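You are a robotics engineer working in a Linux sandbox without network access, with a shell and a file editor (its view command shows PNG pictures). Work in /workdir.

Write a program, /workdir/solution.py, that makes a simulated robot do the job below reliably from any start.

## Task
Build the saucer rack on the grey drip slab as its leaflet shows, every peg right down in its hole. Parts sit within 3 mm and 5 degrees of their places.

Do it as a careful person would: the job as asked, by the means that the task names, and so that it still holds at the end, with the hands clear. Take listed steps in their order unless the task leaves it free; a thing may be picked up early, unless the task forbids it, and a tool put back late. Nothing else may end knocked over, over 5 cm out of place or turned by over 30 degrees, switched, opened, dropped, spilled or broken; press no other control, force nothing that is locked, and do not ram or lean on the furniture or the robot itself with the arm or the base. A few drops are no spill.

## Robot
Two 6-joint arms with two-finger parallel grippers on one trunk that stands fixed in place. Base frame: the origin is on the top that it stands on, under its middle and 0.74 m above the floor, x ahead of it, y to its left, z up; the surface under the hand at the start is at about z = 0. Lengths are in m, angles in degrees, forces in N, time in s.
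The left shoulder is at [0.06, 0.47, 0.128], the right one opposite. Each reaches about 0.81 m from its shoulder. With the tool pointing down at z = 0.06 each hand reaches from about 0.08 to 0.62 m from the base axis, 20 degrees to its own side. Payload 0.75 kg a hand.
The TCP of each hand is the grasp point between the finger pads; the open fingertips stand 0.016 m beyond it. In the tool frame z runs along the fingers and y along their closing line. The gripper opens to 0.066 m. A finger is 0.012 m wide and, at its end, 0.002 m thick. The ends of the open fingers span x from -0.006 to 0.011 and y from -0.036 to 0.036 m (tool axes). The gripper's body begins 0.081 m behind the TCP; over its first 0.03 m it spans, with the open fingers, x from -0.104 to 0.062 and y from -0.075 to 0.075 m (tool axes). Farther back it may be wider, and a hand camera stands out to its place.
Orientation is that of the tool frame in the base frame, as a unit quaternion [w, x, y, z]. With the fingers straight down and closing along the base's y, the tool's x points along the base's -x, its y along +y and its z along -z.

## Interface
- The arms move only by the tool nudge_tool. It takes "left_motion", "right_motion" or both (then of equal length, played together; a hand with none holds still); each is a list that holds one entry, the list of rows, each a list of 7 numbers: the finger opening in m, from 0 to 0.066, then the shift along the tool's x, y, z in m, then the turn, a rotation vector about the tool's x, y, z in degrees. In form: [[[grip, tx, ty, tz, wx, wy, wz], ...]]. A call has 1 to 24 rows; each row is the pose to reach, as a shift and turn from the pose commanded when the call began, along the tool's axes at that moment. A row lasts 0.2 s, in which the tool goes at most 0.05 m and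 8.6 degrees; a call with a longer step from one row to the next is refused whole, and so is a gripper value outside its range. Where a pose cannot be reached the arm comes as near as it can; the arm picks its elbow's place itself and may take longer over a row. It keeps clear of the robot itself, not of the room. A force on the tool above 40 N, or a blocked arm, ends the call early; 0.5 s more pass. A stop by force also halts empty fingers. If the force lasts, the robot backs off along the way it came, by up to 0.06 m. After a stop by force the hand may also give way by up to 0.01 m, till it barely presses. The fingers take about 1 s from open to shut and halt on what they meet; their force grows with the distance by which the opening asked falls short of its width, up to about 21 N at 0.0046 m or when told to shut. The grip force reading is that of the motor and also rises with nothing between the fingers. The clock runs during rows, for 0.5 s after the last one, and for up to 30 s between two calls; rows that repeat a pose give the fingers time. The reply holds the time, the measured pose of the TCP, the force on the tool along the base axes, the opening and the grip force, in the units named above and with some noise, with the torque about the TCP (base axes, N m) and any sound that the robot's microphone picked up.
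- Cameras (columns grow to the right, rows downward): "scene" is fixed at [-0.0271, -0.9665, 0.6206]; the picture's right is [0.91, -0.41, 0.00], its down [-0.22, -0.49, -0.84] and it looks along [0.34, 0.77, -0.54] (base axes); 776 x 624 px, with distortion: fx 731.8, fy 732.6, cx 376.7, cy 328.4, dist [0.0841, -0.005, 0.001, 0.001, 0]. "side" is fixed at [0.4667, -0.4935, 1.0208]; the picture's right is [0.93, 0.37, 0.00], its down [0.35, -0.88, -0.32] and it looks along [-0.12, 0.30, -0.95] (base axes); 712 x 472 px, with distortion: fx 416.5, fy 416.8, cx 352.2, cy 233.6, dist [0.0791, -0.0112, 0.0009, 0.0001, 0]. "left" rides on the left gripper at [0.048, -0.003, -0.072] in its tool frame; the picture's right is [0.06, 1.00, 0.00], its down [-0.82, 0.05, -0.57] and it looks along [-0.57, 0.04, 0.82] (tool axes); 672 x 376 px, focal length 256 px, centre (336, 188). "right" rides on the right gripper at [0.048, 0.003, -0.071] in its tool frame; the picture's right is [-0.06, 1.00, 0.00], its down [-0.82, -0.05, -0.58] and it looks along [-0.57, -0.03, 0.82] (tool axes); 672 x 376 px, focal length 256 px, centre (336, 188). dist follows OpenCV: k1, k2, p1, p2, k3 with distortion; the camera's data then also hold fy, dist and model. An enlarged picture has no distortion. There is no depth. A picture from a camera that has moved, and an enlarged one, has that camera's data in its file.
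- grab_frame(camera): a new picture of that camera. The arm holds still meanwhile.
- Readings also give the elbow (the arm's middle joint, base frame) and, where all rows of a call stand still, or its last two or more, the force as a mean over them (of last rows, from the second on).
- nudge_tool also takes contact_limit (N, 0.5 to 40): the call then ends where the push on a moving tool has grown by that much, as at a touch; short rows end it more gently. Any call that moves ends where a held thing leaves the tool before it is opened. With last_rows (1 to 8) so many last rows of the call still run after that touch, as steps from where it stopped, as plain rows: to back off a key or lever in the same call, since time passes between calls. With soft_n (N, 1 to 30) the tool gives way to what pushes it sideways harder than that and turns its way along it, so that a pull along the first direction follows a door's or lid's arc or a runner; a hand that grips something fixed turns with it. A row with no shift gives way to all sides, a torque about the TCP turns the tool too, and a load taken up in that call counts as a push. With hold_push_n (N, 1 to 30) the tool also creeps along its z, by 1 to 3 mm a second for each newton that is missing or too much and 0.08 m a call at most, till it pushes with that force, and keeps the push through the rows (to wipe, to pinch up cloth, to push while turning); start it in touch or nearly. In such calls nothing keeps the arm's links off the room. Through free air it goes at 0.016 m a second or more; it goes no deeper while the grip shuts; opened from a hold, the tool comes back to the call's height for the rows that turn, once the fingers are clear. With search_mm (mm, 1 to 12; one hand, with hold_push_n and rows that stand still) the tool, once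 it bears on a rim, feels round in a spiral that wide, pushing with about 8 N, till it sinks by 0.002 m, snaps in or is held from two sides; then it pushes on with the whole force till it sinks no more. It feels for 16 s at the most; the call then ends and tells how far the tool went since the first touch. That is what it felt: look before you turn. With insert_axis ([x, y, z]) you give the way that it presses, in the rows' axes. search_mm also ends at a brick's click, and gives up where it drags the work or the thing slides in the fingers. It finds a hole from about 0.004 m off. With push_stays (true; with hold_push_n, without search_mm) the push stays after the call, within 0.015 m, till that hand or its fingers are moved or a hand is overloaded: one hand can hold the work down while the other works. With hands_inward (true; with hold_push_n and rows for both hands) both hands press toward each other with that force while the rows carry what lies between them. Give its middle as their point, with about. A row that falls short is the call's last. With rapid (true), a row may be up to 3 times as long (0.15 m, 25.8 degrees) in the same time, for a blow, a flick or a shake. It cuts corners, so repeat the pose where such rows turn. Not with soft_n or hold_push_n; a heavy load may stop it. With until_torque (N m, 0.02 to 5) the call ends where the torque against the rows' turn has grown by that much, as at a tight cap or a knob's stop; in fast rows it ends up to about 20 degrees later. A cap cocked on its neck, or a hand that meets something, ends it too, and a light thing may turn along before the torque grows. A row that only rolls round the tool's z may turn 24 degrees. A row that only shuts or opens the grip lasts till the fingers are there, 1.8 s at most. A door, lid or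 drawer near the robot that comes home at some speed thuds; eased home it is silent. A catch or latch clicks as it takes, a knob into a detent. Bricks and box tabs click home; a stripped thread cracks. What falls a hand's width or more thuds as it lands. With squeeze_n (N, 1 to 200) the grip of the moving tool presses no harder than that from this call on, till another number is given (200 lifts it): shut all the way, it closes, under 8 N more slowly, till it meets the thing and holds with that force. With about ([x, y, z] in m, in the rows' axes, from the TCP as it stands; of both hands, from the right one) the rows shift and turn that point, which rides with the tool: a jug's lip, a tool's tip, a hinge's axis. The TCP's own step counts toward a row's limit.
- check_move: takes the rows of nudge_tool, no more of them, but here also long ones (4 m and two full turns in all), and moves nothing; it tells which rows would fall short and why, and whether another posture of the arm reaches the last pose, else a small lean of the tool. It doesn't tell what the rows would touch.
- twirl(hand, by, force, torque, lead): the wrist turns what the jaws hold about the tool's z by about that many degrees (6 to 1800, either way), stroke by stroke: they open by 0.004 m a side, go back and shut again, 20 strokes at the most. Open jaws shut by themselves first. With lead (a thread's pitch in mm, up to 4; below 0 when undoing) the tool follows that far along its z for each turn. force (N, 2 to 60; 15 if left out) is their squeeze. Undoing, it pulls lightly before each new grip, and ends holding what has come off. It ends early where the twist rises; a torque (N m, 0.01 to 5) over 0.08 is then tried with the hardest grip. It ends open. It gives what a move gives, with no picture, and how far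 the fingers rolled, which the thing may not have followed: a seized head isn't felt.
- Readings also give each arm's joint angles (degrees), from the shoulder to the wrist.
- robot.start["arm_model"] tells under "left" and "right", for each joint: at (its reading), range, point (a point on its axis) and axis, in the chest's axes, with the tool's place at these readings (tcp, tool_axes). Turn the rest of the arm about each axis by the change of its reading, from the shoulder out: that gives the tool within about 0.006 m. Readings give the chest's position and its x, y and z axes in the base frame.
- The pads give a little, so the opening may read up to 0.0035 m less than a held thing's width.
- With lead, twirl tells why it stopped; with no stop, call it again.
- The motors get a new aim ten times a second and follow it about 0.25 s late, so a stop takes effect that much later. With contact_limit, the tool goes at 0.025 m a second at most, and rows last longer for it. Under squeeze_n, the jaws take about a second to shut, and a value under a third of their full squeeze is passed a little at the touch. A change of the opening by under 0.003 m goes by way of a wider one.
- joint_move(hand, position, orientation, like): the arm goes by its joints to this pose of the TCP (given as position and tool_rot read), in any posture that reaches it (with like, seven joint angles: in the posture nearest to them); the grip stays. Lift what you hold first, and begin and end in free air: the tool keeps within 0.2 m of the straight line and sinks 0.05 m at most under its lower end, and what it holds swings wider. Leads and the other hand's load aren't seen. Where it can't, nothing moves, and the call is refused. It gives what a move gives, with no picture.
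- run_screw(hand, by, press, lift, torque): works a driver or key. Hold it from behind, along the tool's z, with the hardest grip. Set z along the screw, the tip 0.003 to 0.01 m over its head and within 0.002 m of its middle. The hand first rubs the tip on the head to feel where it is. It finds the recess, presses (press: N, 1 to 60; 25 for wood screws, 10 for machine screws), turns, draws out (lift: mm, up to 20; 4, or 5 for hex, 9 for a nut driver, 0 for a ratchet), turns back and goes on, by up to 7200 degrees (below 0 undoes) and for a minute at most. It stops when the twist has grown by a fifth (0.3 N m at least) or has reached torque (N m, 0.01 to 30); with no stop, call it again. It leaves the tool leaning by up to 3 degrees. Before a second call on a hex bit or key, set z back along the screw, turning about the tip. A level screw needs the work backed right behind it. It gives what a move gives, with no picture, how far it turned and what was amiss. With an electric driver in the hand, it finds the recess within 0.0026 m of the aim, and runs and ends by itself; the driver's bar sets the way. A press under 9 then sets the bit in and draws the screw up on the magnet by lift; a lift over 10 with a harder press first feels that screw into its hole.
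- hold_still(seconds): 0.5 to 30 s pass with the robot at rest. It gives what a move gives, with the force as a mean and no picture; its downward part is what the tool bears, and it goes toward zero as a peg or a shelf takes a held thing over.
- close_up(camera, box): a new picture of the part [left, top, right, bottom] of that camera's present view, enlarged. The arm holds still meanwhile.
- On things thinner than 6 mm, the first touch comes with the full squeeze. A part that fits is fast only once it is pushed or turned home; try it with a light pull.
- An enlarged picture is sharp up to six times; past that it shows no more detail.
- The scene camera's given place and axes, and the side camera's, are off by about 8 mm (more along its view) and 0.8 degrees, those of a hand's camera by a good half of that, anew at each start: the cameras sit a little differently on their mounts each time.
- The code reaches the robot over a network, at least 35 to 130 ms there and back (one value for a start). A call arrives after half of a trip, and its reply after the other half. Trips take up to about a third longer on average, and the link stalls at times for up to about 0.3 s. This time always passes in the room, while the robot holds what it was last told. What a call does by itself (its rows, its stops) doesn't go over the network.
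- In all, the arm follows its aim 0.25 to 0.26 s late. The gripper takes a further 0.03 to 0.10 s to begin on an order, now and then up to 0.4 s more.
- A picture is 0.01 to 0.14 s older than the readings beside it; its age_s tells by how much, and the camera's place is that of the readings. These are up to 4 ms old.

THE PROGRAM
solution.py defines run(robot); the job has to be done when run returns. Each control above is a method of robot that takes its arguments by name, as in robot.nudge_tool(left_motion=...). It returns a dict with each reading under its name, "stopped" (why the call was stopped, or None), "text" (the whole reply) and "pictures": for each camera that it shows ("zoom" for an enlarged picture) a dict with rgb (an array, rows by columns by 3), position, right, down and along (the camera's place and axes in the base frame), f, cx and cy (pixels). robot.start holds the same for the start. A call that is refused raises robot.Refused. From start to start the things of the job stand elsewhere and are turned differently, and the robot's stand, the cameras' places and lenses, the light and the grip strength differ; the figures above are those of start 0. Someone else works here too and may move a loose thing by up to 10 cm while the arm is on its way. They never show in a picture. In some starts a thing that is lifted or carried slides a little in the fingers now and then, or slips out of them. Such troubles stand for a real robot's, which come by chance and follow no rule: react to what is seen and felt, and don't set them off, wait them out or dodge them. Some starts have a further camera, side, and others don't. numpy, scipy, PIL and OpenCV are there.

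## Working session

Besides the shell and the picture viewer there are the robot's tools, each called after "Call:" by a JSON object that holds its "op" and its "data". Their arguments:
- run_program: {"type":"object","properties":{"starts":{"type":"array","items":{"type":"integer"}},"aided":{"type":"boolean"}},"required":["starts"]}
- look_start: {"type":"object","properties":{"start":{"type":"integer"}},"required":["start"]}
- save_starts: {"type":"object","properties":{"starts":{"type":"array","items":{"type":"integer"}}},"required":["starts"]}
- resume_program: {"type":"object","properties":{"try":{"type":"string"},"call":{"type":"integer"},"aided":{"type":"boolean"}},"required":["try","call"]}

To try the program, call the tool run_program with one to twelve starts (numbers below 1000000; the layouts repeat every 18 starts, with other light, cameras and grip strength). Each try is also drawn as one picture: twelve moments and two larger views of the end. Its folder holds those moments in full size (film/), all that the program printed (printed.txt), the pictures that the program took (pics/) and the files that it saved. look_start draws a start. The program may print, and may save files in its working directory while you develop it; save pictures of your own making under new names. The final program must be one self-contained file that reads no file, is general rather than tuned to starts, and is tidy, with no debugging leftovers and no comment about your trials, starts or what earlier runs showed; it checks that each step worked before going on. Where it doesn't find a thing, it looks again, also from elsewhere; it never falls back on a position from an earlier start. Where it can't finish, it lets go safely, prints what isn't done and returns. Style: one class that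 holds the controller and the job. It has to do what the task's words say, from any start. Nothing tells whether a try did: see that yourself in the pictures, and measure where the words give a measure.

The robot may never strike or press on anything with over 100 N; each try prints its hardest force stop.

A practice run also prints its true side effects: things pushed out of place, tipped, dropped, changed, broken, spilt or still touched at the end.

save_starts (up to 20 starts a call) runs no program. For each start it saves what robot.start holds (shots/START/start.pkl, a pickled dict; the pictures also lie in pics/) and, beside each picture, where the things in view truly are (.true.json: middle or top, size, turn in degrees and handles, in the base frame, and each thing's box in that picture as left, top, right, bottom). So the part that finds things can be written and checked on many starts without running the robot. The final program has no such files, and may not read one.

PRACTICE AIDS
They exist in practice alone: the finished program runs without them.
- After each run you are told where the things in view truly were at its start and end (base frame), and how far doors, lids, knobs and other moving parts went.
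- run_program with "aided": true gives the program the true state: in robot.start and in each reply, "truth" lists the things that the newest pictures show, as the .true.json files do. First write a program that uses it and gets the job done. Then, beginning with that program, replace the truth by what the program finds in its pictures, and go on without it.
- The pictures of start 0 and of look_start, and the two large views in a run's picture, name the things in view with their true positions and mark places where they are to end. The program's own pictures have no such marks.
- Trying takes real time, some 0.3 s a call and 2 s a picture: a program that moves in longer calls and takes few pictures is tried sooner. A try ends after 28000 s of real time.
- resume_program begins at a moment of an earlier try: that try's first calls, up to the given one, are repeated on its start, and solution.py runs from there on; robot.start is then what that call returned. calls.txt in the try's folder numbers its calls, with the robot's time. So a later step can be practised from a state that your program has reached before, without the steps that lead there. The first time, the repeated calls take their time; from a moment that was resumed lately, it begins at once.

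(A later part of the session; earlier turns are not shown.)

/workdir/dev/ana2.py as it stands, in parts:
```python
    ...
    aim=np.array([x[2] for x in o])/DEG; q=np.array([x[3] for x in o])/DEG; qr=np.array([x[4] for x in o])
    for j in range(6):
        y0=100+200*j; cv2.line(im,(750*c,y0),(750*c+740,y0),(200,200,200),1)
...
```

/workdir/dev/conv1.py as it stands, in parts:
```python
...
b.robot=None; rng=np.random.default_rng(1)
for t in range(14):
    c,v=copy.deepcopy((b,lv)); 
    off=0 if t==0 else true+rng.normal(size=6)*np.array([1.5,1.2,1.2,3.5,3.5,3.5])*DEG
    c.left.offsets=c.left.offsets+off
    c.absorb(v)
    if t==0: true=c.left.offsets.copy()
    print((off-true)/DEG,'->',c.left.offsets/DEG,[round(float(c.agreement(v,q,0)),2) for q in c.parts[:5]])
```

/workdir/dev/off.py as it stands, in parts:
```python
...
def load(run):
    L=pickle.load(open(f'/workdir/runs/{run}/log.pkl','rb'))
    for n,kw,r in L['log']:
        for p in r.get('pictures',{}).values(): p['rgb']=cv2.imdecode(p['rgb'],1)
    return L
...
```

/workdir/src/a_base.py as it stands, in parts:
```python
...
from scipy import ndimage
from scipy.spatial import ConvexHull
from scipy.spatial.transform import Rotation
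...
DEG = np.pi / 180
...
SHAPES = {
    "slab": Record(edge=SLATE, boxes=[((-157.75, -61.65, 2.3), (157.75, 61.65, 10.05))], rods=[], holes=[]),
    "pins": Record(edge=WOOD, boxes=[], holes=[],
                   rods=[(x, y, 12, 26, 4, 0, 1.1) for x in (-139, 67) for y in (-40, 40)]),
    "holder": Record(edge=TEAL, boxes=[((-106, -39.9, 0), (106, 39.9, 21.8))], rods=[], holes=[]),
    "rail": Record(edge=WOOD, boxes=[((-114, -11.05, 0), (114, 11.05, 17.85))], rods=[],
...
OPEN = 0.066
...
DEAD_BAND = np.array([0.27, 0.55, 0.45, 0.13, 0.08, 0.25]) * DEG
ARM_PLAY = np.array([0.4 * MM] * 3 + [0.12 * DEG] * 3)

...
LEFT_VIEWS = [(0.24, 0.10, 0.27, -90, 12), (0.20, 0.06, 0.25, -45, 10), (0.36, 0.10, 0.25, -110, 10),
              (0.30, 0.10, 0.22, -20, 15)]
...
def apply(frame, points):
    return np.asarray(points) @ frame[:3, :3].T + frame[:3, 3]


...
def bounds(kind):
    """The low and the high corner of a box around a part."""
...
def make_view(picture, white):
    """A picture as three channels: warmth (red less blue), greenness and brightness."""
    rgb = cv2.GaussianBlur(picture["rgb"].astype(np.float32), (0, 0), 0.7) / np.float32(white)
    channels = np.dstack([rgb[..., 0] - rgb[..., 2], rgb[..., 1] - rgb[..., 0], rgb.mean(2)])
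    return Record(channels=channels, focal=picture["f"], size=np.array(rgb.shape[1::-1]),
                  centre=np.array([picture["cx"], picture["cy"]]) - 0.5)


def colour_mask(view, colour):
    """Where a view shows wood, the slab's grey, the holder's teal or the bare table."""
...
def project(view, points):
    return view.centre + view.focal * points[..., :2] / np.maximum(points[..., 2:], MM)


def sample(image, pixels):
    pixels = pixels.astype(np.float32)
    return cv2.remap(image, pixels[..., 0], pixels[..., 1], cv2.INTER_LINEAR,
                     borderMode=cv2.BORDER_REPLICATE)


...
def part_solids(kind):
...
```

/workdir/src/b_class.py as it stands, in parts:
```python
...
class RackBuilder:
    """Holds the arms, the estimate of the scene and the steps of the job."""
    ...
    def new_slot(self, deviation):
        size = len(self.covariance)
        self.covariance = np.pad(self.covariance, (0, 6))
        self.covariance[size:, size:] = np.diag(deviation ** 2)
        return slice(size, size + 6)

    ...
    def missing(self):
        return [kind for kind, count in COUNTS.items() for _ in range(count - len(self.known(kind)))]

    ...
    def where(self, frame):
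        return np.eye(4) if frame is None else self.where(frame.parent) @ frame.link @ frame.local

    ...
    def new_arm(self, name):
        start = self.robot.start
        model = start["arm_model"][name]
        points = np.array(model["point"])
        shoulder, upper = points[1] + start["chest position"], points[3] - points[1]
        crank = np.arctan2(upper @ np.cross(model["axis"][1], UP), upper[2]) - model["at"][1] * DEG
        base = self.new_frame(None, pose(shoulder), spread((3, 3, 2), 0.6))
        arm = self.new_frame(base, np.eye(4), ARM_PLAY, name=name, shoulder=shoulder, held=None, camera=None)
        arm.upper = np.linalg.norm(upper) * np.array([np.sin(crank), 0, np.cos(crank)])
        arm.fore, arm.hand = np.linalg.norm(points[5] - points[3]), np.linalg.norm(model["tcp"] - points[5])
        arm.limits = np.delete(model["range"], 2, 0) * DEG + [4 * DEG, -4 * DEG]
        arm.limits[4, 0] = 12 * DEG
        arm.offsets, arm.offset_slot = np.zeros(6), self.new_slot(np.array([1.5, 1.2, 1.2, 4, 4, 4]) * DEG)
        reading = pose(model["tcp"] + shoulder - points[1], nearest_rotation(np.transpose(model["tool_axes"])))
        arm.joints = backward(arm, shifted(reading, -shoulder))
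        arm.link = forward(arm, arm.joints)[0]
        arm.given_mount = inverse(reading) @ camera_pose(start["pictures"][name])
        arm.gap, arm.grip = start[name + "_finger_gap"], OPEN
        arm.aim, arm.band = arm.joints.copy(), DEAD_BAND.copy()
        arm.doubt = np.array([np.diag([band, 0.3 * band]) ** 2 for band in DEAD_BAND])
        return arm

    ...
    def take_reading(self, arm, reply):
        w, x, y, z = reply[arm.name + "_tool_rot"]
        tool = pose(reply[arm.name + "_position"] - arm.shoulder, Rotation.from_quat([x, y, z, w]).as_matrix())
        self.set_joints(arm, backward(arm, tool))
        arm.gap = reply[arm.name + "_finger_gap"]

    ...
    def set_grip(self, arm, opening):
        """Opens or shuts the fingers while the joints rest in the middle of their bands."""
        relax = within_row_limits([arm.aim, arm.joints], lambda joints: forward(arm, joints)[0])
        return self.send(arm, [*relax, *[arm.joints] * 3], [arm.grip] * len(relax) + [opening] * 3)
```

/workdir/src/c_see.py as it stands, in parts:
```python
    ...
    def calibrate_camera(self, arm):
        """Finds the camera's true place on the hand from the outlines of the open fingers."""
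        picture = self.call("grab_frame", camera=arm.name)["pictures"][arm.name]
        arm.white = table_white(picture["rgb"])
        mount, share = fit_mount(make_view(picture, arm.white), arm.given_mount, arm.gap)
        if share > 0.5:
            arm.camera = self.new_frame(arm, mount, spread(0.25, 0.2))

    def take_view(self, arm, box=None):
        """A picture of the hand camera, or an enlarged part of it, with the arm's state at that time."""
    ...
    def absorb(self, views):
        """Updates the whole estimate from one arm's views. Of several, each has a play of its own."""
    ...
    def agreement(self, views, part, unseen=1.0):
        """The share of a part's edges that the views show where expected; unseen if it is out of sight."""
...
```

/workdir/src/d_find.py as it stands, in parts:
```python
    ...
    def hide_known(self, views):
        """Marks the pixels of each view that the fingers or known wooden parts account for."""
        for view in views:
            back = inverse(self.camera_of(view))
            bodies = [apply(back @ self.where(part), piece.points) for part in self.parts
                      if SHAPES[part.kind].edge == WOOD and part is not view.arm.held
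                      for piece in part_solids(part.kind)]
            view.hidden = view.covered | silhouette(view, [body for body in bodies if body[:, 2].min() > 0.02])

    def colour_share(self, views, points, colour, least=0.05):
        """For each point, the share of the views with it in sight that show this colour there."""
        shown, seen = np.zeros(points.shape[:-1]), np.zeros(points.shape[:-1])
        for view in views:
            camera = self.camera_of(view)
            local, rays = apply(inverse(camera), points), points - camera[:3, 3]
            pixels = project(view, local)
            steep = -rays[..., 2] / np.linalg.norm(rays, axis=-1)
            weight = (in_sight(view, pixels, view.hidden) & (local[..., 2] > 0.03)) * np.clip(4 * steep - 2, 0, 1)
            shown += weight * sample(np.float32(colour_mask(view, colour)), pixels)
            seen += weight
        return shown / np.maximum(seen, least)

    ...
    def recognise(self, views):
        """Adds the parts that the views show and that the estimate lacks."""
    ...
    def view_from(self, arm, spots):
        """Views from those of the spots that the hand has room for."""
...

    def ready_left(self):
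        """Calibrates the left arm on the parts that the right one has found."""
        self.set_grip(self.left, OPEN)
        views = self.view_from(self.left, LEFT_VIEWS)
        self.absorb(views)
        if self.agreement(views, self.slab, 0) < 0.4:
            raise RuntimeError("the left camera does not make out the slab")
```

```bash
cd /workdir && cat > dev/ed.py <<'EOF'
def sub(f,a,b):
    s=open('/workdir/'+f).read(); assert s.count(a)>=1,(f,a); open('/workdir/'+f,'w').write(s.replace(a,b))
def cut(f,a,b):
    s=open('/workdir/'+f).read(); i=s.index(a); return s[i:s.index(b,i)] if b else s[i:]
def swap(f,a,b,new): sub(f,cut(f,a,b),new)
A,B,C,D,E,F=['src/'+n for n in ('a_base.py','b_class.py','c_see.py','d_find.py','e_plan.py','f_job.py')]; H='dev/full.py'
EOF
cd dev && python3 - <<'EOF'
from ed import *
sub(A,"from scipy.spatial import ConvexHull","from scipy.optimize import differential_evolution\nfrom scipy.spatial import ConvexHull")
sub(A,"ARM_PLAY = np","JOINT_ERROR = np.array([1.5, 1.2, 1.2, 4, 4, 4]) * DEG\nARM_PLAY = np")
sub(B,"self.new_slot(np.array([1.5, 1.2, 1.2, 4, 4, 4]) * DEG)","self.new_slot(JOINT_ERROR)")
sub(A,"return Record(channels=channels, focal=picture","return Record(channels=channels, masks={}, focal=picture")
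sub(D,"shown += weight * sample(np.float32(colour_mask(view, colour)), pixels)","""if colour not in view.masks:
                view.masks[colour] = np.float32(colour_mask(view, colour))
            shown += weight * sample(view.masks[colour], pixels)""")
swap(D,"    def ready_left",None,'''    def align(self, views):
        """Roughly calibrates an arm: finds the joint offsets that put the parts' colours in their places."""
        arm, marks = views[0].arm, {}
        for part in self.parts:
            middle = np.mean(bounds(part.kind), 0)
            points = np.concatenate([piece.points[::3] for piece in part_solids(part.kind)])
            marks.setdefault(SHAPES[part.kind].edge, []).extend(apply(self.where(part), 0.9 * points + 0.1 * middle))

        def mismatch(offsets):
            arm.offsets = offsets
            return -sum(self.colour_share(views, np.array([points]), colour, least=1).mean()
                        for colour, points in marks.items())

        arm.offsets = differential_evolution(mismatch, np.outer(JOINT_ERROR, (-2.5, 2.5)), maxiter=25, popsize=10,
                                             seed=0, polish=False).x

    def ready_left(self):
        """Calibrates the left arm on the parts that the right one has found."""
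        self.set_grip(self.left, OPEN)
        views = self.view_from(self.left, LEFT_VIEWS)
        if views:
            self.align(views)
            self.absorb(views)
        if np.median([self.agreement(views, part, 0) for part in self.parts]) < 0.5:
            raise RuntimeError("the left camera does not make out the parts")
''')
sub(C,"        return view\n\n    def camera_of","        view.hidden = view.covered\n        return view\n\n    def camera_of")
s=open('conv1.py').read()
s=s.replace("    c.absorb(v)\n","    t0=time.time(); c.align(v); al=c.left.offsets/DEG; t0=time.time()-t0; c.absorb(v)\n").replace("print((off-true)/DEG,'->',","print(round(t0,1),al,'->',").replace("range(14)","range(6)").replace("c.left.offsets=c.left.offsets+off","[setattr(w,'joints',w.joints+off) for w in v]; off=off+0*c.left.offsets").replace("true+rng.normal","rng.normal").replace("c.left.offsets/DEG,[","(c.left.offsets+off)/DEG,[").replace("al=c.left.offsets/DEG","al=(c.left.offsets+off)/DEG").replace("c.parts[:5]","c.parts").replace("[1.5,1.2,1.2,3.5,3.5,3.5]","[1,1,1,3,3,3]")
open('conv1.py','w').write(s)
EOF
python3 ../build.py; cat > conv2.py <<'EOF'
"""how well recognise() copes with other joint offsets"""
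from off import *
import copy
rng=np.random.default_rng(2)
for run in sys.argv[1:]:
    L=load(run); b=RackBuilder(Record(start=L['start'],Refused=KeyError)); a=b.right; views=[]
    for name,kw,r in L['log']:
        if name=='nudge_tool': b.take_reading(a,r)
        elif name=='grab_frame' and kw['camera']=='right':
            b.robot.grab_frame=lambda **k:r
            if a.camera is None: b.calibrate_camera(a); continue
            views.append(b.take_view(a))
            if len(views)==11: break
    b.robot=None
    for t in range(6):
        c,v=copy.deepcopy((b,views)); off=0*JOINT_ERROR if t==0 else true-rng.normal(size=6)*np.array([1.5,1.2,1.2,3.5,3.5,3.5])*DEG
        for w in v: w.joints=w.joints+off
        c.find_fallen=lambda *a:None
        c.recognise(v)
        if t==0: true=c.right.offsets.copy()
        print(run,(true-off)/DEG,'->',(c.right.offsets+off)/DEG,len(c.missing()),[round(float(c.agreement(v,q,0)),2) for q in c.parts[:5]],flush=True)
EOF
(OMP_NUM_THREADS=1 python3 conv1.py > /tmp/p1 2>&1 & OMP_NUM_THREADS=1 python3 conv2.py 009_start33 007_start2 005_start11 > /tmp/p2 2>&1; wait); cat /tmp/p1 /tmp/p2
```

```text
1715 lines
3.1 [-3.57 -3.    0.57  3.81  3.3   0.79] -> [-1.19 -0.52  0.55  1.62  0.83  1.43] [0.51, 0.6, 0.81, 0.98, 0.95, 1.0, 0.17, 0.56, 0.76, 0.4, 0.67, 0.61, 0.88, 0.9, 0.92, 0.89, 0.89, 0.95]
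2.9 [-2.58  0.98 -1.54  3.01  3.39  0.91] -> [-0.96  0.05  0.13  1.49  0.94  1.37] [0.51, 0.6, 0.81, 0.98, 0.98, 1.0, 0.17, 0.57, 0.79, 0.5, 0.69, 0.62, 0.89, 0.92, 0.93, 0.85, 0.89, 0.95]
3.1 [-1.94  0.54 -2.3   1.61  4.92  1.34] -> [-0.86  0.05  0.02  1.47  1.02  1.38] [0.52, 0.6, 0.81, 0.98, 0.98, 1.0, 0.17, 0.57, 0.78, 0.5, 0.72, 0.62, 0.89, 0.92, 0.93, 0.85, 0.89, 0.95]
3.3 [-3.96 -1.75 -2.47  5.25  5.48 -2.26] -> [-3.18  2.87 -2.16  4.18  2.07 -0.02] [0.35, 0.25, 0.41, 0.33, 0.16, 0.68, 0.04, 0.21, 0.45, 0.19, 0.14, 0.36, 0.46, 0.12, 0.38, 0.44, 0.15, 0.6]
3.3 [ 0.26 -1.98 -2.94  2.86  4.66  3.53] -> [-1.32 -0.97  0.25  5.96  3.38  0.96] [0.05, 0.12, 0.3, 0.01, 0.0, 0.78, 0.0, 0.0, 0.21, 0.03, 0.01, 0.14, 0.0, 0.54, 0.28, 0.0, 0.0, 0.02]
2.9 [-5.69 -3.42 -2.72  7.36  6.44 -4.32] -> [-3.65 -0.95  0.05  4.96  2.41 -1.48] [0.12, 0.13, 0.36, 0.17, 0.18, 0.47, 0.0, 0.06, 0.27, 0.03, 0.3, 0.11, 0.27, 0.45, 0.43, 0.33, 0.89, 0.44]
009_start33 [-0.18  0.24  0.1   3.39  3.56 -0.92] -> [-0.18  0.24  0.1   3.39  3.56 -0.92] 0 [0.98, 0.97, 0.92, 0.97, 0.86]
009_start33 [ 0.28 -0.63 -0.5  -8.55  6.3   4.  ] -> [ 0.65  0.24  0.12  3.39  3.54 -0.94] 0 [0.98, 0.97, 0.92, 0.97, 0.87]
009_start33 [-0.49  0.93  0.34 -1.94  3.42 -1.09] -> [ 0.4   0.24  0.09  3.39  3.56 -0.92] 0 [0.98, 0.98, 0.91, 0.97, 0.86]
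009_start33 [-0.49 -0.95  0.55 -0.35  1.91 -2.13] -> [ 0.36  0.25  0.06  3.39  3.58 -0.91] 0 [0.98, 0.98, 0.92, 0.97, 0.86]
009_start33 [ 0.19 -1.07  1.01  0.66  1.16  1.44] -> [-0.12  0.26  0.05  3.39  3.6  -0.92] 0 [0.98, 0.98, 0.92, 0.97, 0.86]
009_start33 [-1.52  0.94  2.47 -5.73 -6.05 -5.27] -> [ 1.97  0.26 -0.01  3.39  3.64 -0.91] 0 [0.98, 0.98, 0.92, 0.97, 0.86]
007_start2 [ 0.1   0.07  0.04 -0.38 -2.36 -0.41] -> [ 0.1   0.07  0.04 -0.38 -2.36 -0.41] 0 [0.97, 0.92, 0.95, 0.97, 0.98]
007_start2 [1.26 0.15 1.29 2.53 0.74 0.99] -> [-1.12  0.08 -0.01 -0.38 -2.33 -0.42] 0 [0.97, 0.92, 0.95, 0.98, 0.98]
007_start2 [-0.25  1.04 -1.36 -1.48  0.85  6.3 ] -> [ 0.72  0.04  0.1  -0.37 -2.42 -0.43] 0 [0.97, 0.92, 0.95, 0.99, 0.98]
007_start2 [-1.15 -1.29 -0.68  3.39 -0.82  4.64] -> [ 1.62  0.08  0.05 -0.38 -2.37 -0.43] 0 [0.97, 0.92, 0.95, 0.98, 0.98]
007_start2 [-2.81  1.35  1.24 -4.97  0.54  4.26] -> [ 3.97  0.07  0.01 -0.38 -2.34 -0.43] 0 [0.97, 0.92, 0.95, 0.98, 0.98]
007_start2 [ 0.13  1.2   2.85  0.96 -0.98 -2.7 ] -> [-0.02  0.09 -0.06 -0.38 -2.29 -0.41] 0 [0.97, 0.92, 0.95, 0.98, 0.98]
005_start11 [-0.34  0.64  0.09  2.51 -2.52  0.16] -> [-0.34  0.64  0.09  2.51 -2.52  0.16] 0 [0.98, 0.92, 0.9, 0.99, 0.95]
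005_start11 [ 0.97 -0.24 -0.21 -0.37  2.27 -3.73] -> [-1.39  0.65  0.11  2.51 -2.53  0.17] 0 [0.98, 0.92, 0.89, 0.95, 0.98]
005_start11 [-2.29 -2.92  1.44  0.26  5.29 -0.03] -> [ 1.93  0.69  0.03  2.51 -2.48  0.16] 0 [0.98, 0.93, 0.89, 0.95, 0.99]
005_start11 [-1.11  0.57 -0.09 -4.39 -3.1   6.18] -> [ 1.3   0.63  0.11  2.52 -2.54  0.14] 0 [0.98, 0.92, 0.9, 0.95, 0.99]
005_start11 [ 0.53  0.5  -0.33 -2.41  3.12 -0.37] -> [-0.76  0.64  0.12  2.51 -2.54  0.17] 0 [0.98, 0.92, 0.9, 0.95, 0.98]
005_start11 [-1.14 -0.16 -1.09  0.67  3.95 -2.93] -> [ 0.7   0.64  0.14  2.51 -2.56  0.17] 0 [0.98, 0.92, 0.9, 0.95, 0.99]
```

```bash
cd /workdir && ls && wc -l src/*.py dev/*.py
```

```text
ba.py
ba2.py
build.py
cams.pkl
cams2.pkl
core.py
dev
exp_base.py
fing.pkl
fing.py
kfit.py
kfit2.py
kin.py
leaf.py
ov.py
ov2.py
pics
runs
shots
solution.py
src
src_v1
start0
stiff.py
vis.py
   729 src/a_base.py
   209 src/b_class.py
   153 src/c_see.py
   210 src/d_find.py
   160 src/e_plan.py
   247 src/f_job.py
    22 dev/ana1.py
    18 dev/ana2.py
    10 dev/ana3.py
    18 dev/ana4.py
    21 dev/conv1.py
    21 dev/conv2.py
    22 dev/cover.py
     9 dev/crop1.py
    26 dev/det1.py
    18 dev/det2.py
    22 dev/det3.py
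     6 dev/ed.py
    86 dev/full.py
    12 dev/held1.py
     8 dev/mont.py
    39 dev/off.py
    50 dev/plan1.py
    48 dev/plan2.py
    21 dev/rec.py
    20 dev/replay.py
    20 dev/slip1.py
    25 dev/t1.py
    25 dev/t2.py
  2275 total
```

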